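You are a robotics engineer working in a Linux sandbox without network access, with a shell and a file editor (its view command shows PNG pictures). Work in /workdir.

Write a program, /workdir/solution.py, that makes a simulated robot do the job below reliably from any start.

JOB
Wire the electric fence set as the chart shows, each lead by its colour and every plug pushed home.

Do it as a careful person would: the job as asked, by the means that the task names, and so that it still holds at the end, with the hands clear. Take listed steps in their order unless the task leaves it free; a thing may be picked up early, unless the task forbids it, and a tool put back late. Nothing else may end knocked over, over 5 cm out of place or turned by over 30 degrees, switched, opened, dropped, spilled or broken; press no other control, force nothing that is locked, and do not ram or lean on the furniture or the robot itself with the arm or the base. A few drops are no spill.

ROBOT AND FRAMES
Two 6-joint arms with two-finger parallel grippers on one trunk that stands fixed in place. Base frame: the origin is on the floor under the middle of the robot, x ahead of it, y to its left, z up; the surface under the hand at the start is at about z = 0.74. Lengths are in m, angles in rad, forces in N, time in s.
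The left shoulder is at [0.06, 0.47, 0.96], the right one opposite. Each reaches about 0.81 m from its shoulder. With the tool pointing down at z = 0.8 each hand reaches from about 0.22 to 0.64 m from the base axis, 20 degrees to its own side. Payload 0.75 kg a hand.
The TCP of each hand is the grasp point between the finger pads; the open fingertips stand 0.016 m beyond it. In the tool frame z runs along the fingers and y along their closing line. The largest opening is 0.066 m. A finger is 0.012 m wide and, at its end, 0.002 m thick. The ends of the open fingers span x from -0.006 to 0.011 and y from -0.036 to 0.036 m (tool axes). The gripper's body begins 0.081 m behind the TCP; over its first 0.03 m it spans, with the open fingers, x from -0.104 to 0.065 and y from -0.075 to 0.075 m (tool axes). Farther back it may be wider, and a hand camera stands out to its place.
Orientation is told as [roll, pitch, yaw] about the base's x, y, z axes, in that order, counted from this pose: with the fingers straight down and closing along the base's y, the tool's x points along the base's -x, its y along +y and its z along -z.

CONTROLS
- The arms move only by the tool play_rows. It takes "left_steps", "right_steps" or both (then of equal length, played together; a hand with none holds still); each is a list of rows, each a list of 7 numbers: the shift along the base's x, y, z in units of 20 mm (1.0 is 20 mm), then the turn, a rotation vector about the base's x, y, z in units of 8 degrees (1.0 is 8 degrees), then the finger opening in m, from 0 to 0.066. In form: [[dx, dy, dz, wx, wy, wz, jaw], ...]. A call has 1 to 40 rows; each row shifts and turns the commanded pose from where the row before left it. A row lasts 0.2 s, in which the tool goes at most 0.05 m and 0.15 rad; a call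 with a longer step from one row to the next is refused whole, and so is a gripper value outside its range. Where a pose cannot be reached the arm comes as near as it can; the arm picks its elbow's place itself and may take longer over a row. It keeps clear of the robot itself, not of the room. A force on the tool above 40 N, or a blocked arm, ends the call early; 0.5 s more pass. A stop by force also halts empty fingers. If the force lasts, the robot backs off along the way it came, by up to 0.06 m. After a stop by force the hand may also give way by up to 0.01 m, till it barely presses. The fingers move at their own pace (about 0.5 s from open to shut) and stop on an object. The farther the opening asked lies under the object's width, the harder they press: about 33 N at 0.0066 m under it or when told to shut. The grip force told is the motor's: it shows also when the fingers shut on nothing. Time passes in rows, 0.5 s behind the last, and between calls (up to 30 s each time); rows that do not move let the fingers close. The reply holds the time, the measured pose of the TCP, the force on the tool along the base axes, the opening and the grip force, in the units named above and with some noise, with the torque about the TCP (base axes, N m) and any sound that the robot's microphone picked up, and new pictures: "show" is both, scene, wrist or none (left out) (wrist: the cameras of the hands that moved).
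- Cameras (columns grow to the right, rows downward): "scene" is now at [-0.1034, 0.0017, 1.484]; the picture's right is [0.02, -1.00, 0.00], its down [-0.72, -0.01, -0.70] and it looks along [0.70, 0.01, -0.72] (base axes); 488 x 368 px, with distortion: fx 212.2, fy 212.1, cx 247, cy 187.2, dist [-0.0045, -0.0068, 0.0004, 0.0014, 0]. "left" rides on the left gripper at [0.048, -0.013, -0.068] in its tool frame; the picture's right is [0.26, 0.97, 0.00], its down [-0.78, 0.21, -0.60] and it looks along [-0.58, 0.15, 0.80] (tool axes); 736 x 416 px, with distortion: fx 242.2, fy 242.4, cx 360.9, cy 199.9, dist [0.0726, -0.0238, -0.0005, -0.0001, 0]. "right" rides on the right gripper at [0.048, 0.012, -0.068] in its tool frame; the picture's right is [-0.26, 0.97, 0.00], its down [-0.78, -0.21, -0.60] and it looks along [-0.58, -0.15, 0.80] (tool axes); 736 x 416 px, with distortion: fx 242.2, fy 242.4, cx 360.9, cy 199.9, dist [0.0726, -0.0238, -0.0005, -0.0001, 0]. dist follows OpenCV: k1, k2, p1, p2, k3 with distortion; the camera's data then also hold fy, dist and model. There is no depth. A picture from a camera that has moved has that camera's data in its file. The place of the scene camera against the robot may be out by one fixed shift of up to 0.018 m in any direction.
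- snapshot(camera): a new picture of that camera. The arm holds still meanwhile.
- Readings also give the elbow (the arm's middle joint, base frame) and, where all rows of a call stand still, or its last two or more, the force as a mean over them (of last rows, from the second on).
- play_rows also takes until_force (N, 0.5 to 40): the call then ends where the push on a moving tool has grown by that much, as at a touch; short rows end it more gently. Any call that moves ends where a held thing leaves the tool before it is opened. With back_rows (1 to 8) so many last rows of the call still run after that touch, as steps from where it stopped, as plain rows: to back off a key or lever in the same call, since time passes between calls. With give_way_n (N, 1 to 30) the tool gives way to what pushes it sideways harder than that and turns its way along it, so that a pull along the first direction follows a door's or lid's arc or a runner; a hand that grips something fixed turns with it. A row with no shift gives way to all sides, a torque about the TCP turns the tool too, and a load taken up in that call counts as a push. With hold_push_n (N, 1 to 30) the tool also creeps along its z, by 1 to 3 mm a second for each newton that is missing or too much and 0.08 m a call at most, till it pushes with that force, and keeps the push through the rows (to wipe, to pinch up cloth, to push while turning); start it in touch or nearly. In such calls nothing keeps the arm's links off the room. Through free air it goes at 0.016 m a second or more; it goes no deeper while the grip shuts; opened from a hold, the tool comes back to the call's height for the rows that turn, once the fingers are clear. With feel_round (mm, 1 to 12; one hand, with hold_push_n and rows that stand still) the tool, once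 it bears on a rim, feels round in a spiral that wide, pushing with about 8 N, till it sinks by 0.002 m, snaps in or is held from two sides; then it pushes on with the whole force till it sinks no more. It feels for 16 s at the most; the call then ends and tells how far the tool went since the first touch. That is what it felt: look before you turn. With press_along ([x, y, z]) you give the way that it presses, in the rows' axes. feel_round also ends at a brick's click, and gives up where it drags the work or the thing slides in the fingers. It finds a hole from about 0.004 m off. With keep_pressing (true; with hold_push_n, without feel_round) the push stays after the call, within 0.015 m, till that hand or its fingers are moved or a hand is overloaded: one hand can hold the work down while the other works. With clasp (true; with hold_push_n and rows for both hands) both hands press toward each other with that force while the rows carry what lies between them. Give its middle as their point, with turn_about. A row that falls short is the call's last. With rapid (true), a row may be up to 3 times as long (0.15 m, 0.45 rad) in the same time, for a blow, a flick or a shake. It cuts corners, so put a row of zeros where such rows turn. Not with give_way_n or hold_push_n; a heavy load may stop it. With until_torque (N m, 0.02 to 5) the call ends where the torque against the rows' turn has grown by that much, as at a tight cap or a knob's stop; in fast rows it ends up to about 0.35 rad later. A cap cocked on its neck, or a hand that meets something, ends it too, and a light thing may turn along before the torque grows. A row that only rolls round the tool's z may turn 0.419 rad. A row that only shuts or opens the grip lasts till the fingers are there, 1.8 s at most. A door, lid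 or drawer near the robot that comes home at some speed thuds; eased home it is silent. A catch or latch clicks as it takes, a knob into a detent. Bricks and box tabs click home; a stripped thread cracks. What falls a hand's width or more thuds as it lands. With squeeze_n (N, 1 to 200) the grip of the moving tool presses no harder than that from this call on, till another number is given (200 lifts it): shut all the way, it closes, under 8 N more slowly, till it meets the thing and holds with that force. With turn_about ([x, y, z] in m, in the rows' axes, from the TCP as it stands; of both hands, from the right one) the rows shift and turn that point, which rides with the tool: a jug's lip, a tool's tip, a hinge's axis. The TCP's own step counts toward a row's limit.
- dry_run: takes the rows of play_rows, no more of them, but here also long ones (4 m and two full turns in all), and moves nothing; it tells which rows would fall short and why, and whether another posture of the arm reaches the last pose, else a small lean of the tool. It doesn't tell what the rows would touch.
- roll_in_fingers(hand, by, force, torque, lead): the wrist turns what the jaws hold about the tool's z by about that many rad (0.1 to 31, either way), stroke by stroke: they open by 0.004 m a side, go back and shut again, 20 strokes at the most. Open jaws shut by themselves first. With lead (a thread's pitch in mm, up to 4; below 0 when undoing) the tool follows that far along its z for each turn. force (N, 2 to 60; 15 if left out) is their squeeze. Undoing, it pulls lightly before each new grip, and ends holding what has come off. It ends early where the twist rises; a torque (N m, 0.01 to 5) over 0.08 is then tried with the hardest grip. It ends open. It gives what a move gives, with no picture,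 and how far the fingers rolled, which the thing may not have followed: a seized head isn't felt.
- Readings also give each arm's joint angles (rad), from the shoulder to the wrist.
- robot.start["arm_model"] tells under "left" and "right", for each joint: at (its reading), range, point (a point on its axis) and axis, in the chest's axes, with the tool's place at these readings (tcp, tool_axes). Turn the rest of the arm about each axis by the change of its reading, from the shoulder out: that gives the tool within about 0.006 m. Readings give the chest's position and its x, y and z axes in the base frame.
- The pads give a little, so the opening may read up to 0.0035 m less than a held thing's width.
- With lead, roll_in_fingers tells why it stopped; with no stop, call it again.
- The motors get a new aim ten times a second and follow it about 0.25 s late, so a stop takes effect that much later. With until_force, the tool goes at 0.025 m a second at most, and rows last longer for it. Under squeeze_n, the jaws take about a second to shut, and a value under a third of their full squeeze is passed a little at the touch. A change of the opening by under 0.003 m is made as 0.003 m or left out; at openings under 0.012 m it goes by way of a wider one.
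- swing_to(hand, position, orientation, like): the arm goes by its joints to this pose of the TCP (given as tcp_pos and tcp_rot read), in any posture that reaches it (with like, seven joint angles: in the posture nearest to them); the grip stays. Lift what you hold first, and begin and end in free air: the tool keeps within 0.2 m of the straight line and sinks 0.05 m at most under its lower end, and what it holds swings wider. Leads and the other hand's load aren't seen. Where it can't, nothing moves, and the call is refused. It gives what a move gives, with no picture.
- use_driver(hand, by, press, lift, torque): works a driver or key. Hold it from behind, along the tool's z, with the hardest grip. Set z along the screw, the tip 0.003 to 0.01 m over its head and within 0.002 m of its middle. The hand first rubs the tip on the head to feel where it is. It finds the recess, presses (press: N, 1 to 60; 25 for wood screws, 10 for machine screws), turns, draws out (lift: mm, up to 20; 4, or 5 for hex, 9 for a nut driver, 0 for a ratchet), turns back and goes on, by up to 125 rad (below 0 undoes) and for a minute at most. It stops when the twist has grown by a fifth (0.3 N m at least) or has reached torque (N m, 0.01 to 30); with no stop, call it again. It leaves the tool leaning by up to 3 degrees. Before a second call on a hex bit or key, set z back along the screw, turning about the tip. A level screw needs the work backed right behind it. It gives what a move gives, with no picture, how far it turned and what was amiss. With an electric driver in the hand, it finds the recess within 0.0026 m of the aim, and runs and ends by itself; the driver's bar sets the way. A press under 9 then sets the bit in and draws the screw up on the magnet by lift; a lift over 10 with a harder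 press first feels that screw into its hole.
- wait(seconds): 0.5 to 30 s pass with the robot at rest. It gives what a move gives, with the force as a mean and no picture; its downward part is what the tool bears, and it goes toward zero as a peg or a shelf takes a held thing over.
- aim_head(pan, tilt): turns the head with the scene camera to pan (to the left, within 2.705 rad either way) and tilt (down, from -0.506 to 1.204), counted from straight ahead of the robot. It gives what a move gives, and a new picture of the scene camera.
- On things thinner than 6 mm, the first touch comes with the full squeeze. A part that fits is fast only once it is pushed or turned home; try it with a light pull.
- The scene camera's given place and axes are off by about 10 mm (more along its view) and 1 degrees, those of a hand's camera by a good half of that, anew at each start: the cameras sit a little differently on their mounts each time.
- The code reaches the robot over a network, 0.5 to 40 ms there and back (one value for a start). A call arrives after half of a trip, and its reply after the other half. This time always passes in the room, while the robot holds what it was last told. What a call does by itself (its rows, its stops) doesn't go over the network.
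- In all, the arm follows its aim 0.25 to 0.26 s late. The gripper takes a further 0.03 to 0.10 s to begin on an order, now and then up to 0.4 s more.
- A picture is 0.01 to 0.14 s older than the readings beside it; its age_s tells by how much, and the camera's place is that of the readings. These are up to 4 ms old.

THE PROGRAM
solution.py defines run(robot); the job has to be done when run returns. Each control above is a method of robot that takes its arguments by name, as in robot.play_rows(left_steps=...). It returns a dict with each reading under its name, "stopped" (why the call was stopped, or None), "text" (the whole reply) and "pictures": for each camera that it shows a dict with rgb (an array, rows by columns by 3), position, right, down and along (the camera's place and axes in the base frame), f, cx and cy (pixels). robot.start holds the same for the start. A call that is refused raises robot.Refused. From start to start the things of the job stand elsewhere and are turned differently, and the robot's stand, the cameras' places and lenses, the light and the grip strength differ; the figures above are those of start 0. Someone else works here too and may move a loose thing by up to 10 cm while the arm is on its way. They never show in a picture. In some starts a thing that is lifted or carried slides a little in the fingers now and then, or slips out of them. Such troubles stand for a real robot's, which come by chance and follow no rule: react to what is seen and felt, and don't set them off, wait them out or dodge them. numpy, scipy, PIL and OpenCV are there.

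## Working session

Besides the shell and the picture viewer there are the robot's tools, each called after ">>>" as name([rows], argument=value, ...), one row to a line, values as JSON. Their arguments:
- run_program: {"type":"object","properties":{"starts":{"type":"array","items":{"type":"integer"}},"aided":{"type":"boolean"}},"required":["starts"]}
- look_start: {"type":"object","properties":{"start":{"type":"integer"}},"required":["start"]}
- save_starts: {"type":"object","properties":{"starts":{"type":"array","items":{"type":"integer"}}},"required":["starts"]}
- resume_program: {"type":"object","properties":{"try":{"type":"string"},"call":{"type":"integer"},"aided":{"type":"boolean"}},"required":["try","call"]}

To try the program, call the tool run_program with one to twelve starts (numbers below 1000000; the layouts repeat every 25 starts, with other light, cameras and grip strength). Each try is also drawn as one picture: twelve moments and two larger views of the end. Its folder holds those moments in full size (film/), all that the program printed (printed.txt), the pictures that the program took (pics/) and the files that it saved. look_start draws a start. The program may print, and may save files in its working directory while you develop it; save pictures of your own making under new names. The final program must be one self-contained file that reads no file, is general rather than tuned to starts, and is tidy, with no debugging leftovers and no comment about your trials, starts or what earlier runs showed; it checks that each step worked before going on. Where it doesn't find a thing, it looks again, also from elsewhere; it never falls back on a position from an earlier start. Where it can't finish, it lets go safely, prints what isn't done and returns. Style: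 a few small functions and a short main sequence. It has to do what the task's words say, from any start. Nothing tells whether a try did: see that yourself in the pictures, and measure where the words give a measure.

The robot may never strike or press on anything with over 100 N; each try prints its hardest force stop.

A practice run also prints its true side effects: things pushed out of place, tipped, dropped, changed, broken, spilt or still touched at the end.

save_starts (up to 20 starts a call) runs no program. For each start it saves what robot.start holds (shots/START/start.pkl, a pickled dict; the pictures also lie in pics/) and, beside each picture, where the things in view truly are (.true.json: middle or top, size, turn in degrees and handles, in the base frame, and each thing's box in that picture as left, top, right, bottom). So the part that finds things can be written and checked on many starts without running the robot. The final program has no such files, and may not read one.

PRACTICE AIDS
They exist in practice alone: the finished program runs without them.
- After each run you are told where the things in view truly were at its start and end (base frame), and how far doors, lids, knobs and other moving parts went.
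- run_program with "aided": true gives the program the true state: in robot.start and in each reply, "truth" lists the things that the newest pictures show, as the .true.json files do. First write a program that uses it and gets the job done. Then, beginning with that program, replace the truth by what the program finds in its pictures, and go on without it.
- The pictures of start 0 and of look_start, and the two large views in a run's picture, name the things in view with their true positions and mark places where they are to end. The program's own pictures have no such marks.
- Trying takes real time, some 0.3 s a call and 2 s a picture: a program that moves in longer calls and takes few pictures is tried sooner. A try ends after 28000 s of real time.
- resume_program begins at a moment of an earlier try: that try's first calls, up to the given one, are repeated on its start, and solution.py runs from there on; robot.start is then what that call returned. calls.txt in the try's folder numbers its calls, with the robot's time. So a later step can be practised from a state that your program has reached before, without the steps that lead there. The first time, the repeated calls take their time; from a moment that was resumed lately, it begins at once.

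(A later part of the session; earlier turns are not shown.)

```bash
cd /workdir; ls; ls runs | tail -30; wc -l dev/src/* dev/core.py
```

```text
dev
pics
runs
shots
solution.py
start0
view
014_start0
014_start3
015_start0
015_start18
015_start3
016_start3
017_start0
017_start13
017_start18
017_start20
017_start3
017_start7
018_start0
018_start13
019_start0
019_start13
020_start13
020_start20
021_start1
021_start2
022_start4
022_start5
023_start10
023_start11
023_start12
023_start6
023_start8
023_start9
024_start10
024_start8
   96 dev/src/p1_geometry.py
  165 dev/src/p2_vision.py
  167 dev/src/p3_arm.py
   86 dev/src/p4_board.py
  468 dev/src/p5_job.py
  982 dev/core.py
 1964 total
```

```bash
cd /workdir; cat dev/brief.sh; sh dev/brief.sh 024_start8 024_start10 | head -150
```

```text
#!/bin/sh
# only the unusual lines of the logs
for d in "$@"; do echo "== $d"; grep -E -B1 "lead:|stuck|MISS|UNSOUND|DETOUR|TUG|FINISH|RING|\*|Not done|Error|w1[3-9]" /workdir/runs/$d/log.txt | grep -v '^--' | cut -c1-${W:-150}; done
== 024_start8
43|103 yellow (-146 120 -9) (-164 28 -9)
43|103   TUG (-146 120 -9)
100|182    battery CHARGE [-4.4 -0.0 13.1] 29 r0 touch 2:0.8 2:0.4 [-0.5 -2.0]
108|198    MISS [0 0] 4:1.9 6:2.2 7:2.2 8:2.5 9:3.4 [0.3 -0.8]
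123|221 yellow (-172 67 -80)
123|221   TUG (-172 67 -80)
204|346 black (-139 284 -5) (-149 191 -5)
204|346   TUG (-149 191 -5)
273|442 black (-123 287 48)
273|442   TUG (-123 287 48)
361|578 red (-90 -172 1) (-92 -78 1)
361|578   TUG (-90 -172 1)
416|654    arrester IN [-5.4 0.3 13.7] 31 r0 touch 2:1.3 2:1.8 [0.3 -0.8]
422|664    MISS [0 0] 4:-0.5 6:0.8 [0.1 -1.6]
439|688 red (-93 -62 32)
439|688   TUG (-93 -62 32)
522|811 blue (-62 -115 8) (-75 -22 6)
522|811   TUG (-62 -115 8)
579|889    arrester OUT [-5.6 0.0 14.1] 31 r0 touch 2:0.6 2:0.2 [-0.6 -2.2]
592|910    stuck bore [-0.3 -0.4] 4:0.1 6:1.0 7:2.1 8:5.0 | 6:7.1 8:9.0 10:9.1 12:9.7 14:10.0 0:9.8 [-0.6 0.5] F33
606|928 blue (-141 -84 63)
606|928   TUG (-141 -84 63)
672|1030    tester FENCE [-6.0 0.3 13.3] 30 r0 touch 2:1.9 2:1.6 [1.4 -1.3]
677|1039    MISS [0 0] 4:-0.2 6:0.2 [-2.8 -1.6]
713|1109 green (-112 -287 1) (-111 108 1)
713|1109   TUG (-112 -287 1)
808|1267 green (-113 99 43)
808|1267   TUG (-113 99 43)
== 024_start10
43|104 yellow (-89 220 8) (-78 126 6)
43|104   TUG (-89 220 8)
117|204 yellow (-115 131 -43)
117|204   TUG (-115 131 -43)
128|220   grasp cord w1.8 dz-1.0
tug lead: a cord holds the hand back
199|328 black (-47 409 0) (-47 315 0)
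199|328   TUG (-47 315 0)
282|447 black (-152 316 70)
282|447   TUG (-152 316 70)
364|574 red (-101 -160 31) (-151 -87 31)
364|574   TUG (-101 -160 31)
430|671    energizer FENCE [-2.2 0.4 15.8] 31 r0 touch 2:0.6 2:0.7 [1.2 -0.9]
435|680    MISS [0 0] 4:-0.1 6:0.5 [-0.1 -0.7]
441|689    MISS [0 -3] 4:0.2 6:0.4 [-3.2 -5.5]
452|704    * snap assed its limit at 40 N 
458|713 red (-135 -179 -55)
458|713   TUG (-135 -179 -55)
538|827 blue (-65 -105 15) (-112 -24 19)
538|827   TUG (-65 -105 15)
569|874   grasp r (-124 -119 26) t30 w11.9 dz4.7
585|896    UNSOUND arrester OUT [-1.2 0.1 17.2] 30
648|986 blue (-151 -83 67)
648|986   TUG (-151 -83 67)
718|1096    tester FENCE [-5.3 0.4 13.6] 31 r0 touch 2:-0.3 2:-0.4 [0.4 -2.3]
723|1105    MISS [0 0] 4:0.5 6:0.5 [-2.0 1.2]
746|1144 green (-109 -306 2) (-122 64 3)
746|1144   TUG (-122 64 3)
805|1232    energizer GROUND [-4.6 0.4 13.9] 30 r15 touch 2:0.5 2:0.7 [0.4 -0.1]
813|1244    MISS [-0 0] 4:0.1 6:0.3 [0.8 0.4]
818|1253    MISS [-0 -3] 4:-0.5 6:-0.6 [-7.2 -4.4]
823|1262    MISS [-0 3] 4:0.4 6:0.2 [-6.4 -3.9]
835|1279    stuck bore [-0.4 0.6] 4:0.4 6:1.0 7:4.1 | 6:5.6 8:7.2 10:7.4 12:7.4 14:8.0 0:8.0 [-1.0 0.4] F33
850|1299 green (-109 -306 2)
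850|1299   TUG (-109 -306 2)
917|1398    tester GROUND [-6.4 0.3 14.2] 31 r15 touch 2:0.0 2:-0.1 [-0.7 -1.7]
923|1408    MISS [0 0] 4:0.5 6:0.3 [-3.0 1.3]
935|1426    stuck bore [0.2 -1.7] 4:2.6 6:2.9 7:4.6 | 6:6.3 8:8.2 10:9.4 12:11.3 14:11.9 0:11.8 [-0.3 0.1] F24
```

```bash
cd /workdir; cat dev/src/p5_job.py
```

```text
# ---------------------------------------------------------------- finding

def take_turn(arm, board):
    for other in board.arms:
        if other is not arm:
            other.park()


def nearest_arm(board, along):
    """Gives the turn to the arm on whose side a place along the row is."""
    arm = max(board.arms, key=lambda arm: arm.sign * (along + board.state[1]) + 0.1 * (not arm.is_parked()))
    take_turn(arm, board)
    return arm


def lookout(arm, board, back, along, height, tilt, yaw=0):
    """Takes the hand to a place in front of the devices, or to one near it, and takes a picture."""
    for outward, steeper in itertools.product((0, 0.05, -0.05, 0.1), (0, 10, -10)):
        target = board.frame() @ pose([-back, along + outward * arm.sign, height - SOCKET_Z], [0, 0, np.radians(yaw)])
        target = target @ leaning(tilt - steeper)
        if arm.reaches(target):
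            arm.hop(target)
            return arm.look()
    raise Trouble("no place to look from")


def survey(arm, board):
    """Learns where the arm's fingers show in its camera and where the sockets are; notes the plugs that it sees."""
    def tour(jaw, *places):
        arm.jaw = jaw
        views = [lookout(arm, board, back, along * arm.sign, height, tilt, yaw * arm.sign)
                 for back, along, height, tilt, yaw in places]
        arm.shadows[jaw] = finger_shadow(views)
        return views

    take_turn(arm, board)
    wide = tour(OPEN, (0.17, 0.3, 0.91, 0, 0), (0.15, 0.3, 0.88, 25, 0), (0.15, 0.18, 0.88, 20, 0), (0.15, 0.06, 0.88, 25, 0))
    arm.mount = fit_mount(wide[0], arm.mount, arm.shadows[OPEN])
    if len(board.update(arm, wide, (0.75, 0.87, 1, 1.15, 1.33))) < 5:
        raise Trouble("the sockets were not found")
    tour(HELD, (0.17, 0.06, 0.865, 0, 0), (0.17, 0.12, 0.865, 0, 0))
    narrow = tour(NARROW, (0.08, 0.06, 0.865, 20, 40), (0.16, 0.18, 0.9, 0, 0), (0.08, 0.3, 0.865, 20, -45))
    board.update(arm, narrow)
    for view, colour in itertools.product(wide + narrow, CHART):
        shadow = arm.shadows[OPEN if view in wide else NARROW]
        board.plugs[colour] = distinct(board.plugs[colour] + find_plugs(view, colour, board.frame(), shadow))


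def search(board, colour, names, yaw):
    """Looks over the table, first where it last saw them, till it has seen a loose plug for each named socket."""
    hints = [board.local(plug)[:2] for plug in board.plugs[colour]]
    middle = np.mean(hints or [[-0.1, SOCKETS[names[0]]]], 0)
    grid = sorted(itertools.product((-0.07, -0.17), np.arange(-0.48, 0.5, 0.12)),
                  key=lambda place: np.linalg.norm(place - middle))
    plugs = []
    for x, y in hints + grid[:10]:
        if len(plugs) < len(names) and all(distance(plug, board.lying(x, y)) > 0.02 for plug in plugs):
            with contextlib.suppress(Trouble):
                arm = nearest_arm(board, y)
                view = lookout(arm, board, 0.03 - x, y, 0.91, 15, yaw)
                board.update(arm, [view])
                plugs = distinct(plugs + find_plugs(view, colour, board.frame(), arm.shadows[NARROW]))
    if not plugs:
        raise Trouble("no loose plug was found")
    board.plugs[colour] = plugs
    return plugs


# ---------------------------------------------------------------- choosing

def can_grip(arm, board, tool):
    return board.is_clear(tool) and arm.reaches(tool, tool @ HOVER)


def approach(arm, socket, grip):
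    """The socket's pose, rolled so that the arm reaches it with a well bent elbow; None if there is none."""
    choices = []
    for roll in np.radians([0, 15, -15, 30, -30]):
        rolled = socket @ pose(turn=[roll, 0, 0])
        if arm.reaches(*[rolled @ pose([x, 0, 0]) @ grip for x in (-0.01, -0.095)]):
            elbow = arm.goal(rolled @ pose([-BODY / 2, 0, 0]) @ grip)[2]
            if elbow > 0.95:
                choices.append((min(elbow, 1.25) - 0.2 * abs(roll), rolled))
    return max(choices, key=lambda choice: choice[0])[1] if choices else None


def pairings(board, plugs, names):
    """The pairs of a plug and a socket, first those that leave the lead's other plug lying free and at rest."""
    def cost(pair):
        start, end = board.local(pair[0])[1], SOCKETS[pair[1]]
        total = abs(end - start)
        for other in [board.local(plug)[1] for plug in plugs[:2] if plug is not pair[0]]:
            total += 2 * max(0, 0.08 - np.sign(start - other) * (end - other))
            total += 0.3 * sum(abs(SOCKETS[name] - other) for name in names if name != pair[1])
        return total

    return sorted(itertools.product(plugs[:len(names)], names), key=cost)


def direct_grip(arm, board, plug, name, along):
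    """A grip that takes a plug from where it lies into a socket, or None."""
    for tilt in (30, 35, 25):
        grip = pose([along, 0, GRIP_Z]) @ leaning(tilt)
        if can_grip(arm, board, plug @ grip) and approach(arm, board.socket(name), grip) is not None:
            return grip
    return None


def choose(board, plugs, names, along):
    """A plug and its socket, with an arm and a grip that take it straight there if there are such."""
    pairs = pairings(board, plugs, names)
    for plug, name in pairs[:2]:
        for arm in sorted(board.arms, key=lambda arm: -arm.sign * board.socket(name)[1, 3]):
            grip = direct_grip(arm, board, plug, name, along)
            if grip is not None:
                return plug, name, arm, grip
    return *pairs[0], None, None


def detour(board, plug, name):
    """An arm, a grip and a place with which an awkward plug can be laid better for its socket."""
    _, y, yaw = board.local(plug)
    others = [other for plugs in board.plugs.values() for other in plugs if other is not plug]
    places = [board.lying(-0.1, SOCKETS[name] + rest * (y - SOCKETS[name]), left * yaw)
              for left, rest in itertools.product((0, 0.4, 0.7), (0.2, 0.4, 0.6, 0.8))]
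    places.sort(key=lambda place: any(distance(place, other) < 0.04 for other in others))
    grips = itertools.product((0, 25, -25, 40, -40), (-0.006, -0.018), (0, 20, -20), (0, 180), (15, 30, 0))
    for (skew, along, roll, turn, tilt), arm in itertools.product(grips, board.arms):
        grip = pose([along, 0, GRIP_Z + 0.002 * bool(roll)], [0, 0, np.radians(turn + skew)]) @ leaning(tilt, roll)
        if can_grip(arm, board, plug @ grip):
            for place in places:
                if can_grip(arm, board, place @ grip):
                    return arm, grip, place
    raise Trouble("the plug lies out of reach")


# ---------------------------------------------------------------- handling

def hover(arm, board, colour, plug, grip):
    """Takes the open hand over a plug; returns the plug's pose as seen from there."""
    take_turn(arm, board)
    for _ in range(4):
        expected = plug
        arm.hop(plug @ grip @ HOVER)
        seen = find_plugs(arm.look(), colour, board.frame(), arm.shadows[NARROW])
        plug = min(seen, key=lambda each: distance(each, expected), default=None)
        if plug is None or distance(plug, expected) > 0.03 or abs(gap(plug, expected)[5]) > 0.8:
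            raise Trouble("the plug is not where it was")
        if distance(plug, expected) < 0.008 and abs(gap(plug, expected)[5]) < 0.15:
            break
    return plug


def pick_up(arm, tool, lift=0.035):
    """Comes down with shut fingers, opens them just over the plug to sweep other cords aside, and takes it."""
    arm.jaw = SHUT
    for height in (0.03, 0.018, 0.016, 0.015):
        arm.move(pose([0, 0, height]) @ tool, 0.015)
        if height < 0.02 and abs((np.linalg.inv(tool) @ arm.tool())[1, 3]) < 0.0012:
            break
    grasp(arm, tool)
    arm.haul(pose([0, 0, lift]) @ tool)


def grasp(arm, tool):
    arm.grip(SNUG)
    arm.move(tool, 0.005, load=0)
    if arm.tool()[2, 3] - tool[2, 3] > 0.005:
        raise Trouble("something is in the way of the fingers")
    arm.grip(0.0)
    if not is_holding(arm):
        arm.grip(SNUG)
        raise Trouble("the fingers did not close on the plug")


def is_holding(arm):
    return arm.jaw == 0 and 0.0015 < arm.width < 0.018


def let_go(arm):
    arm.grip(NARROW)
    arm.move(pose([-0.012, 0, 0.045]) @ arm.tool(), 0.015)


def recover(arm, board):
    """After a step that failed: lowers what the hand holds to the table and opens the hand."""
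    with contextlib.suppress(Trouble):
        if is_holding(arm):
            tool = pose([min(0, -0.08 - board.local(arm.tool())[0]), 0, 0]) @ arm.tool()
            arm.move(tool, 0.015)
            arm.move(pose([0, 0, PLUG_Z + GRIP_Z + 0.004 - tool[2, 3]]) @ tool, 0.015)
    with contextlib.suppress(Trouble):
        if arm.jaw != NARROW:
            let_go(arm)


def measure_hold(arm, board, colour, name, grip):
    """The tool's pose from the held plug, by two pictures of the plug against the table."""
    views = [lookout(arm, board, 0.125, SOCKETS[name] + side, 0.832, 5) for side in (0.015, -0.015)]
    scores = [np.maximum(colour_score(view, colour), cv2.erode(colour_score(view, "grey"), None)) for view in views]
    score = np.minimum(*scores) * (arm.shadows[HELD] < 0)
    tool = arm.tool(views[1].q)
    plug = expected = tool @ np.linalg.inv(grip)
    for _ in range(2):
        plug, contrast = fit_plug(views[1], score, plug, [0.003, 0.0007, 0.0015, 0, 0.12, 0], 15)
    if np.linalg.norm(gap(plug, expected)[3:]) < 0.12:
        plug, contrast = fit_plug(views[1], score, expected, [0.003, 0.0007, 0.0015, 0, 0.03, 0], 15)
    if contrast < 0.5 or not is_holding(arm):
        raise Trouble("the plug is not square in the fingers")
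    return np.linalg.inv(plug) @ tool


def is_sound(grip):
    """Whether a grip is firm and lets the pin go in before the fingers meet the device."""
    return -0.012 < grip[0, 3] < 0.003 and grip[2, 3] < 0.017 and 23 < np.degrees(np.arcsin(grip[0, 2])) < 43


# ---------------------------------------------------------------- plugging in
# Here a hold is the tool's pose from the tip of the plug's pin.

def tip_at(arm, socket, hold):
    return (np.linalg.inv(socket) @ arm.tool() @ np.linalg.inv(hold))[:3, 3]


def press(arm, spot, hold, force):
    """Presses on along a socket's axis from the depth at which the pin is; returns where its tip is then."""
    deep = tip_at(arm, spot, hold)[0] + 0.002 * np.sign(force)
    with contextlib.suppress(Trouble):
        arm.move(spot @ pose([deep, 0, 0]) @ hold, 0.001, arm.load(spot[:3, 3], force * spot[:3, 0]))
    return tip_at(arm, spot, hold)


def wiggle(arm, spot, hold, force):
    """Presses at the depth at which the pin is, swaying; returns where its tip is then."""
    with contextlib.suppress(Trouble):
        arm.sway(spot @ pose([tip_at(arm, spot, hold)[0], 0, 0]) @ hold, spot[:3, 3], force * spot[:3, 0])
    return tip_at(arm, spot, hold)


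def set_on(arm, spot, hold):
    """Lines the pin up with a spot of the face and sets it on it."""
    for deep in (-0.012, -0.008, -0.006, -0.005, -0.004):
        arm.move(spot @ pose([deep, 0, 0]) @ hold, 0.015)
        if deep > -0.01 and np.linalg.norm(tip_at(arm, spot, hold)[1:]) < 0.001:
            break
    arm.move(spot @ pose([0.0005, 0, 0]) @ hold, 0.003, load=0)


def feel_hold(arm, socket, hold):
    """Mends the hold by a touch below the socket; the pictures leave it unsure along their line of sight."""
    spot = socket @ pose([0, 0, -0.007])
    set_on(arm, spot, hold)
    depths = [press(arm, spot, hold, 2)[0] for _ in range(2)]
    while len(depths) < 5 and depths[-1] - depths[-2] > 0.001:
        depths.append(press(arm, spot, hold, 2)[0])
    sight = [-0.02, 0, 0] - (hold @ arm.mount)[:3, 3]
    return pose(np.r_[depths[-1], 0.6 * depths[-1] * sight[1:] / sight[0]]) @ hold


def start_pin(arm, spot, hold):
    """Tries the pin at a spot and lets the socket's funnel guide it; returns the bore's pose, or None."""
    set_on(arm, spot, hold)
    for force, least in ((4, -0.005), (6, 0.0008), (7, 0.0012), (8, 0.0015), (9, 0.0035)):
        tip = wiggle(arm, spot, hold, force)
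        if tip[0] > 0.0035 and np.linalg.norm(tip[1:]) > 0.006:
            raise Trouble("the plug has turned in the fingers")
        if tip[0] > 0.0035:
            return spot @ pose(tip * [0, 1, 1])
        if tip[0] < least:
            break
        if tip[0] > 0.001:
            spot = spot @ pose(tip * [0, 0.6, 0.6])
    return None


def push_home(arm, bore, hold, pin, strongest, rock=0):
    """Pushes a started plug harder and harder, rocking it by some degrees; tells whether it snapped home."""
    tip = tip_at(arm, bore, hold)
    rocks = itertools.cycle(np.radians(rock) * np.array([[0, 0, 0], [0, -1, 0], [0, 0, 1], [0, 0, -1], [0, 1, 0]]))
    for force, turn in zip(range(6, strongest + 1, 2), rocks):
        if "snap" not in arm.heard and tip[0] < pin + 0.003 and is_holding(arm):
            press(arm, bore @ pose(tip * [0, 1, 1], turn), hold, force)
            tip = tip_at(arm, bore, hold)
    press(arm, bore @ pose(tip * [0, 1, 1]), hold, 0)
    return "snap" in arm.heard


def seat(arm, bore, hold, pin, deep):
    """Grips a started plug afresh, more fully, and pushes it home. One that will not go is drawn out."""
    hold = pose([-BODY / 2 - pin - 0.006, 0, 0.009] - hold[:3, 3]) @ hold
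    for strongest, rock in ((18, 0), (22, 2), (26, 1.5)):
        grasp(arm, bore @ pose([np.clip(deep, 0.004, pin - 0.004), 0, 0]) @ hold)
        if push_home(arm, bore, hold, pin, strongest, rock):
            return True
        deep = tip_at(arm, bore, hold)[0]
    for force in range(2, 16, 2):
        if tip_at(arm, bore, hold)[0] > 0:
            press(arm, bore, hold, -force)
    return False


def plug_in(arm, board, colour, name, grip):
    """Takes the held plug to a socket and pushes it home; tells whether that worked."""
    pin, socket = PINS[colour], approach(arm, board.socket(name), grip)
    if socket is None:
        return False
    roll, hold = np.linalg.inv(board.socket(name)) @ socket, pose([-BODY / 2 - pin, 0, 0]) @ grip
    for side in (0.03, -0.03):
        place = board.socket(name) @ pose([-0.018, side, 0.045]) @ roll @ hold
        if arm.reaches(place):
            arm.haul(place)
            board.update(arm, [arm.look()])
    socket = board.socket(name) @ pose([0, 0, 0.0012]) @ roll
    arm.haul(socket @ pose([-0.018, 0, 0]) @ hold)
    hold, arm.heard = feel_hold(arm, socket, hold), ""
    board.started.add(name)
    for sideways, up in ((0, 0), (0, -3), (0, 3), (3, 0), (-3, 0)):
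        bore = start_pin(arm, socket @ pose([0, sideways / 1000, up / 1000]), hold)
        if bore is not None:
            strongest = 14 if hold[0, 3] + BODY / 2 + pin < -0.001 else 8
            if push_home(arm, bore, hold, pin, strongest) or seat(arm, bore, hold, pin, tip_at(arm, bore, hold)[0]):
                return True
            break
    arm.haul(socket @ pose([-0.02, 0, 0]) @ hold)
    board.started.remove(name)
    return False


# ---------------------------------------------------------------- the job

def deliver(arm, board, colour, name, plug, grip):
    """Takes a plug into its socket. Where that fails, it sets the plug back and mends its grip."""
    tool = hover(arm, board, colour, plug, grip) @ grip
    pick_up(arm, tool)
    for _ in range(3):
        held = measure_hold(arm, board, colour, name, grip)
        if is_sound(held) and plug_in(arm, board, colour, name, held):
            board.wired.add(name)
            board.moved(colour, plug)
            return let_go(arm)
        arm.hop(pose([0, 0, 0.002]) @ tool)
        lying = tool @ np.linalg.inv(held)
        grip = direct_grip(arm, board, lying, name, -0.006)
        if grip is None:
            break
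        tool = lying @ grip
        tool[2, 3] = max(tool[2, 3], PLUG_Z + GRIP_Z)
        grasp(arm, tool)
    raise Trouble("the plug would not go in")


def finish(board, colour, name):
    """Goes back to a socket where a plug may have been left part way in, and pushes that home."""
    arm, grip = nearest_arm(board, SOCKETS[name]), pose([-0.006, 0, 0.009]) @ leaning(30)
    board.started.remove(name)
    if name not in board.update(arm, [lookout(arm, board, 0.07, SOCKETS[name], 0.9, 20)]):
        bore, hold = approach(arm, board.socket(name), grip), pose([-BODY / 2 - PINS[colour], 0, 0]) @ grip
        if bore is None:
            raise Trouble("the socket is out of reach")
        for height in (0.045, 0.02):
            arm.move(bore @ pose([0.004, 0, height]) @ hold, 0.015)
        arm.heard = ""
        board.started.add(name)
        if not seat(arm, bore, hold, PINS[colour], 0.004):
            raise Trouble("the plug would not go home")
        board.wired.add(name)
        let_go(arm)


def lay_better(board, colour, name, plug):
    arm, grip, place = detour(board, plug, name)
    pick_up(arm, hover(arm, board, colour, plug, grip) @ grip)
    board.moved(colour, plug, place)
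    arm.hop(pose([0, 0, 0.004]) @ place @ grip)
    let_go(arm)


def tug(board, colour, plug):
    """Draws a plug out from under other things by a free stretch of its cord."""
    x, y, _ = board.local(plug @ pose([-0.06, 0, 0]))
    arm = nearest_arm(board, y)
    spots = follow_cord(lookout(arm, board, 0.02 - x, y, 0.91, 0), colour, plug, arm.shadows[NARROW])
    for spot, turn in itertools.product(spots, (0, np.pi)):
        tool, back = spot @ pose([0, 0, 0.014], [0, 0, turn]) @ DOWN, board.local(spot)[0]
        way = gap(plug, spot)[:2] * 0.075 / distance(plug, spot)
        way = pose([np.clip(back + way[0], -0.22, -0.08) - back, way[1], 0])
        if can_grip(arm, board, tool) and can_grip(arm, board, way @ tool):
            arm.hop(tool @ HOVER)
            pick_up(arm, tool, 0.01)
            board.moved(colour, plug, way @ plug)
            arm.haul(pose([0, 0, 0.01]) @ way @ tool)
            return let_go(arm)
    raise Trouble("no free stretch of the cord is in reach")


def advance(board, colour, names, setbacks):
    """Takes one step toward getting a plug of a lead into one of the named sockets; setbacks vary the way."""
    for name in board.started.intersection(names) if setbacks % 3 < 2 else []:
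        return finish(board, colour, name)
    plugs = search(board, colour, names, (0, 0, 0, 0, 25, -25)[setbacks % 6])
    plug, name, arm, grip = choose(board, plugs, names, (-0.006, -0.009, -0.006, -0.006, -0.003)[setbacks % 5])
    if setbacks % 3 == 2:
        tug(board, colour, plug)
    elif grip is None:
        lay_better(board, colour, name, plug)
    else:
        deliver(arm, board, colour, name, plug, grip)


def wire(board, colour):
    """Puts one more plug of a lead into its socket."""
    names, setbacks = [name for name in CHART[colour] if name not in board.wired], 0
    for _ in range(10):
        if names and board.wired.isdisjoint(names):
            try:
                advance(board, colour, names, setbacks)
                setbacks += setbacks % 3 == 2
            except Trouble as trouble:
                print(f"{colour} lead: {trouble}")
                setbacks += 1
                for arm in board.arms:
                    recover(arm, board)


def inspect(board):
    """Looks along the row: a socket whose ring shows has lost its plug."""
    for along in (-0.36, -0.2, -0.03, 0.11, 0.3):
        with contextlib.suppress(Trouble):
            arm = nearest_arm(board, along)
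            board.wired -= set(board.update(arm, [lookout(arm, board, 0.07, along, 0.9, 20)]))


def withdraw(arms):
    for arm in arms * 2:
        with contextlib.suppress(Trouble):
            arm.park()


def find_board(robot, arms):
    """Finds the row of devices with the head's camera and surveys it with both hands' cameras."""
    for pan, tilt in ((0.0, 0.85), (-0.25, 0.7), (0.1, 1.0)):
        withdraw(arms)
        place = locate_board(View(robot.aim_head(pan=pan, tilt=tilt)["pictures"]["scene"]))
        with contextlib.suppress(Trouble):
            if place is not None:
                board = Board(arms, place)
                for arm in arms[::-1]:
                    survey(arm, board)
                return board
    return None


def run(robot):
    arms = [Arm(robot, "left"), Arm(robot, "right")]
    board = find_board(robot, arms)
    wired = board.wired if board else set()
    for _ in range(2):
        if board and len(wired) < len(SOCKETS):
            for colour in CHART:
                wire(board, colour)
                wire(board, colour)
            inspect(board)
    withdraw(arms)
    for colour, names in CHART.items():
        for name in set(names) - wired:
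            print(f"Not done: the {colour} lead is not in {name}.")
```

```bash
cd /workdir; cat dev/src/p1_geometry.py dev/src/p2_vision.py
```

```text
"""Wires the electric fence set: each lead's two plugs go into the sockets that the chart names."""
import contextlib
import itertools

import cv2
import numpy as np
from scipy.optimize import minimize
from scipy.spatial.transform import Rotation

# The sockets from left to right, with their places along the row of devices.
SOCKETS = {"panel OUT": 0.370, "battery CHARGE": 0.240, "battery LOAD": 0.170, "energizer POWER": 0.060,
           "energizer GROUND": 0.0, "energizer FENCE": -0.060, "arrester IN": -0.165, "arrester OUT": -0.225,
           "tester FENCE": -0.330, "tester GROUND": -0.390}
CHART = {"yellow": ("panel OUT", "battery CHARGE"), "black": ("battery LOAD", "energizer POWER"),
         "red": ("energizer FENCE", "arrester IN"), "blue": ("arrester OUT", "tester FENCE"),
         "green": ("energizer GROUND", "tester GROUND")}
TABLE_Z, PLUG_Z, SOCKET_Z = 0.740, 0.746, 0.792
BODY, PINS = 0.028, {"yellow": 0.010, "black": 0.010, "red": 0.014, "blue": 0.014, "green": 0.014}
WOOD = np.array([200.0, 165.0, 115.0])
DOWN = np.diag([-1.0, 1.0, -1.0, 1.0])
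JOINTS = [0, 1, 3, 4, 5, 6]
OPEN, NARROW, SNUG, HELD, SHUT = 0.066, 0.026, 0.022, 0.012, 0.002
# A finger's outline near its end, in the tool frame, y counted outward from its pad.
FINGER = np.array([[-0.0104, 0, -0.034], [-0.0017, 0, 0.016], [0.009, 0, 0.016], [0.018, 0.025, -0.034]])
ROW = np.array([0.02] * 3 + [np.radians(8)] * 3)
TRAVEL_Z = 0.875
GRIP_Z = 0.013
# For each joint: its limits, how far it sags and sticks behind its aim (rad), and its stiffness (N m per rad).
LOWEST, HIGHEST = np.array([-0.8, -1.5, 0.4, -3.0, 0.1, -3.02]), np.array([2.2, 1.2, 2.9, 3.0, 2.17, 3.02])
SAG, FRICTION = np.array([0, -16, -7, 0, 0, 0]) / 1000, np.array([2.7, 12, 7.5, 4.5, 3.5, 3.5]) / 1000
STIFFNESS, WAIST_TORQUE = np.array([43, 265, 227, 78, 37, 10.4]), 4.7
SWAY = np.array([[0, 0, 0], [0, 1.5, 2], [0, 1.5, -2], [0, -1.5, 2], [0, -1.5, -2], [0, 0, 0]])


class Trouble(Exception):
    """A step did not work."""


# ---------------------------------------------------------------- geometry

def pose(shift=(0, 0, 0), turn=(0, 0, 0)):
    matrix = np.eye(4)
    matrix[:3, :3] = cv2.Rodrigues(np.array(turn, float))[0]
    matrix[:3, 3] = shift
    return matrix


HOVER = pose([-0.018, 0, -0.059])


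def carry(frame, points):
    return points @ frame[:3, :3].T + frame[:3, 3]


def gap(start, end):
    """The shift and the turn that lead from one pose to another."""
    return np.r_[end[:3, 3] - start[:3, 3], Rotation.from_matrix(end[:3, :3] @ start[:3, :3].T).as_rotvec()]


def distance(start, end):
    return np.linalg.norm(end[:3, 3] - start[:3, 3])


def leaning(tilt, roll=0.0):
    """The tool's orientation with its fingers tilted forward, then rolled about the forward axis."""
    return pose(turn=[np.radians(roll), 0, 0]) @ pose(turn=[0, -np.radians(tilt), 0]) @ DOWN


def plane(xs, ys, zs):
    return np.stack(np.meshgrid(xs, ys, zs, indexing="ij"), -1).squeeze()


class View:
    """A picture and the pose of its camera."""

    def __init__(self, picture):
        self.rgb = picture["rgb"]
        self.focal = np.array([picture["f"], picture["fy"]])
        self.centre = np.array([picture["cx"], picture["cy"]])
        self.dist = picture["dist"]
        axes = np.transpose([picture["right"], picture["down"], picture["along"]])
        self.camera = pose(picture["position"], Rotation.from_matrix(axes).as_rotvec())

    def project(self, points, camera=None):
        camera = self.camera if camera is None else camera
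        local = (points - camera[:3, 3]) @ camera[:3, :3]
        depth = np.maximum(local[..., 2], np.hypot(local[..., 0], local[..., 1]) / 2 + 1e-9)
        a, b = local[..., 0] / depth, local[..., 1] / depth
        k1, k2, p1, p2, k3 = self.dist
        r = a * a + b * b
        gain = 1 + r * (k1 + r * (k2 + r * k3))
        bent = [a * gain + 2 * p1 * a * b + p2 * (r + 2 * a * a), b * gain + 2 * p2 * a * b + p1 * (r + 2 * b * b)]
        return np.stack(bent, -1) * self.focal + self.centre

    def sample(self, image, points):
        return cv2.remap(image, self.project(points).astype("f4"), None, cv2.INTER_LINEAR)


# ---------------------------------------------------------------- seeing

def peaks(score, least, spacing):
    return np.argwhere((score > least) & (score == cv2.dilate(score, np.ones((spacing, spacing)))))


def fit_outline(score, outlines, start, steps, doubt=1):
    """Moves convex outlines, given in pixels by outlines(x), till they cover the most score.

    Returns x and by how much the score inside stands out from that around them (2 at best)."""
    corners = np.concatenate(outlines(start))
    size = np.clip(np.ptp(corners, axis=0), 0, 400).astype(int) + 80
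    low = corners.min(0).astype(int) - 40
    patch = cv2.resize(cv2.warpAffine(score, np.c_[np.eye(2), -low], size.tolist()), None, fx=3, fy=3)

    def cover(z):
        mask = np.zeros(patch.shape, np.uint8)
        for points in outlines(start + z * steps):
            cv2.fillConvexPoly(mask, cv2.convexHull((((points - low) * 3 + 1) * 16).astype("i4")), 1, shift=4)
        return mask

    def loss(z):
        mask = cover(z)
        return doubt * z @ z - cv2.mean(patch, mask)[0] * cv2.countNonZero(mask) / 9

    z = np.zeros(len(start))
    for stride in (1.0, -0.4):
        simplex = z + stride * np.eye(len(z) + 1, len(z), -1)
        z = minimize(loss, z, method="Nelder-Mead", options=dict(initial_simplex=simplex, xatol=0.02, fatol=1)).x
    mask = cover(z)
    away = cv2.distanceTransform(1 - mask, cv2.DIST_L2, 3) / np.sqrt(mask.sum() + 1)
    halo = ((away > 0.05) & (away < 0.22)).astype(np.uint8)
    return start + z * steps, cv2.mean(patch, mask)[0] - cv2.mean(patch, halo)[0]


def finger_shadow(views):
    """Positive where all the pictures are dark, as they are on the fingers."""
    red = np.max([view.rgb[..., 0] for view in views], 0).astype("f4")
    return np.clip((0.62 * np.percentile(red, 85) - red) / 30, -1, 1).astype("f4")


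def fit_mount(view, mount, shadow):
    """Shifts the camera's place on the gripper till the open fingertips are where the pictures show them."""
    fingers = [(FINGER + [0, OPEN / 2, 0]) * [1, side, 1] for side in (1, -1)]
    for reach in (70, 45):
        window = np.zeros_like(shadow)
        for finger in fingers:
            cv2.circle(window, view.project(finger[1:3].mean(0), mount).astype(int), reach, 1, -1)
        shift, _ = fit_outline(shadow * window, lambda x: [view.project(f, pose(x) @ mount) for f in fingers],
                               np.zeros(3), 0.006)
        mount = pose(shift) @ mount
    return mount


def find_rings(view, board, scales):
    """The pixels at which the bright ring of a socket shows."""
    step = 0.0006
    x, y, z = carry(np.linalg.inv(board), view.camera[:3, 3])
    away = np.hypot(x, z)
    face = carry(board, plane(0, y + np.arange(-1.5 * away, 1.5 * away, step), np.arange(-0.07, 0.07, step)))
    grey = view.sample(np.sqrt(view.rgb.mean(2) + 5), face)
    best = np.zeros_like(grey)
    for scale, size in itertools.product(scales, (0.00275, 0.00375)):
        radius = np.hypot(*np.mgrid[-22:23, -22:23]) * step / scale
        disc = (radius < 0.0085) / np.sum(radius < 0.0085)
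        ring = np.exp(-0.5 * ((radius - size) / np.hypot(0.0005, 0.85 * away / view.focal[0] / scale)) ** 2)
        ring -= np.sum(ring * disc)
        mean = cv2.filter2D(grey, -1, disc)
        spread = np.sqrt(np.abs(cv2.filter2D(grey * grey, -1, disc) - mean * mean) + 0.01)
        match = cv2.filter2D(grey, -1, ring * disc) / spread / np.sqrt(np.sum(ring * ring * disc))
        best = np.maximum(best, match * (spread < 0.2 * mean))
    rings = []
    for i, j in peaks(best[2:-2, 2:-2], 0.78, 15):
        weight = np.maximum(best[i:i + 5, j:j + 5] - 0.75 * best[i + 2, j + 2], 0)
        rings.append(view.project(np.tensordot(weight / weight.sum(), face[i:i + 5, j:j + 5], 2)))
    return rings


def colour_score(view, colour):
    """From 1 where a pixel has the colour to -1 where it has not, judged against the table's wood."""
    some = view.rgb.reshape(-1, 3)[::23].astype(float)
    wood = some[(some[:, 0] > 1.3 * some[:, 2]) & (some[:, 0] > 1.05 * some[:, 1]) & (some[:, 0] > 110)]
    wood = np.median(wood, 0) if len(wood) > 200 else WOOD
    r, g, b = cv2.split(cv2.GaussianBlur(((view.rgb + 5.0) / (wood + 5)).astype("f4"), (0, 0), 0.6))
    redder, bluer = np.log(r / g), np.log(b / g)
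    margins = {"yellow": [-bluer - 2 * redder - 0.3, 2 * (redder + 0.38), g - 0.3],
               "black": [1.5 * (0.47 - r + 0.25 * bluer), 0.4 - abs(redder + 0.1), 0.55 - abs(bluer - 0.22)],
               "red": [redder - 0.35],
               "blue": [bluer - 0.68, -redder - 0.25],
               "green": [-redder - 0.42, 0.3 - bluer],
               "grey": [np.maximum(np.maximum(bluer, -redder) - 0.27, 1.5 * (0.42 - r))]}
    return np.clip(np.min(margins[colour], 0) / 0.15, -1, 1)


def plug_parts():
    """The corners of a plug's body and of its sleeve, about the body's middle; x runs toward the pin."""
    signs = np.array(list(itertools.product((-1, 1), repeat=3)))
    body = [signs * ([BODY / 2, 0.0063, 0.0063] - 0.0018 * (1 - keep)) for keep in np.eye(3)]
    circle = np.c_[np.zeros(8), np.cos(np.arange(8) * np.pi / 4), np.sin(np.arange(8) * np.pi / 4)]
    sleeve = [circle * radius - [BODY / 2 + back, 0, 0] for back, radius in ((0, 0.0042), (0.011, 0.003))]
    return np.concatenate(body), np.concatenate(sleeve)


def fit_plug(view, score, guess, steps, doubt=1):
    """The plug's pose near a guess, and how well it stands out; steps tells how free each shift and turn is."""
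    parts, free = plug_parts(), np.eye(6)[np.flatnonzero(steps)]

    def place(x):
        return guess @ pose(*np.split(x @ free, 2))

    x, contrast = fit_outline(score, lambda x: [view.project(carry(place(x), part)) for part in parts],
                              np.zeros(len(free)), free @ steps, doubt)
    return place(x), contrast


def find_plugs(view, colour, board, shadow):
    """The poses of the plugs of a colour that lie on the table in plain view, the clearest first."""
    plain = (cv2.dilate(shadow, np.ones((5, 5))) < 0).astype("f4")
    score = colour_score(view, colour) * plain
    table = carry(board, plane(np.arange(-0.36, -0.018, 0.001), np.arange(-0.56, 0.56, 0.001), PLUG_Z - SOCKET_Z))
    flat = view.sample(score + 1, table) - 1
    thick = cv2.blur(flat, (9, 9)) + 0.5 * cv2.blur(flat, (19, 19)) - 0.5 * np.maximum(cv2.blur(flat, (61, 61)), -0.4)
    spine = plane(np.arange(-0.02, 0.021, 0.002), [-0.002, 0.002], 0)
    tail = plane(np.arange(-0.04, -0.029, 0.002), np.arange(-0.008, 0.009, 0.001), -0.001)
    found = []
    for spot in sorted(peaks(thick, 0.8, 21), key=lambda spot: -thick[tuple(spot)])[:6]:
        frames = [pose(table[tuple(spot)], [0, 0, yaw]) for yaw in np.arange(12) * np.pi / 12]
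        along = max(frames, key=lambda frame: view.sample(score, carry(frame, spine)).sum())
        fits = [fit_plug(view, score, along @ pose(turn=[0, 0, yaw]), [0.004, 0.003, 0, 0, 0, 0.2]) for yaw in (0, np.pi)]
        plug, contrast = max(fits, key=lambda fit: fit[1] + 0.2 * view.sample(score, carry(fit[0], tail)).max(1).mean())
        in_front = (np.linalg.inv(board) @ plug)[0, 3] < -0.015
        if contrast > 1.1 and in_front and view.sample(plain, carry(plug, spine * 1.4)).mean() > 0.9:
            found.append((contrast, plug))
    return distinct([plug for _, plug in sorted(found, key=lambda fit: -fit[0])])


def follow_cord(view, colour, plug, shadow):
    """Poses along a plug's cord, first those that are clear of other cords and far from the devices."""
    scores = {name: colour_score(view, name) * (shadow < 0) for name in CHART}
    own, others = scores.pop(colour) + 1, np.max(list(scores.values()), 0).clip(0)
    ahead = plane(np.arange(-0.02, -0.001, 0.002), [-0.0005, 0.0005], 0)
    around = plane(np.arange(-0.02, 0.021, 0.001), np.arange(-0.016, 0.017, 0.001), 0)
    spot, spots = plug @ pose([-0.024, 0, -0.004]), []
    for _ in range(8):
        turns = [spot @ pose(turn=[0, 0, turn]) for turn in np.radians(sorted(range(-40, 41, 4), key=abs))]
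        spot = max(turns, key=lambda turn: view.sample(own, carry(turn, ahead)).sum()) @ pose([-0.01, 0, 0])
        if view.sample(own, carry(spot, ahead + [0.011, 0, 0])).mean() > 1.2:
            spots.append(spot)
    return sorted(spots, key=lambda spot: view.sample(others, carry(spot, around)).mean() + spot[0, 3])


def distinct(plugs):
    return [plug for n, plug in enumerate(plugs) if all(distance(plug, other) > 0.013 for other in plugs[:n])]


def locate_board(view):
    """Roughly where the energizer's middle socket is, from the green and the yellow box in the scene picture."""
    xs, ys = np.arange(0.35, 0.8, 0.004), np.arange(-0.7, 0.5, 0.004)
    points = plane(xs, ys, 0.81)
    green, yellow = [view.sample(colour_score(view, colour) + 1, points) for colour in ("green", "yellow")]
    green, yellow = cv2.blur(green, (47, 25)), np.roll(cv2.blur(yellow, (31, 23)), 90, 1)
    both = cv2.GaussianBlur(green * yellow, (0, 0), 3)
    return points[np.unravel_index(both.argmax(), both.shape)][:2] - [0.06, 0] if both.max() > 0.3 else None
```

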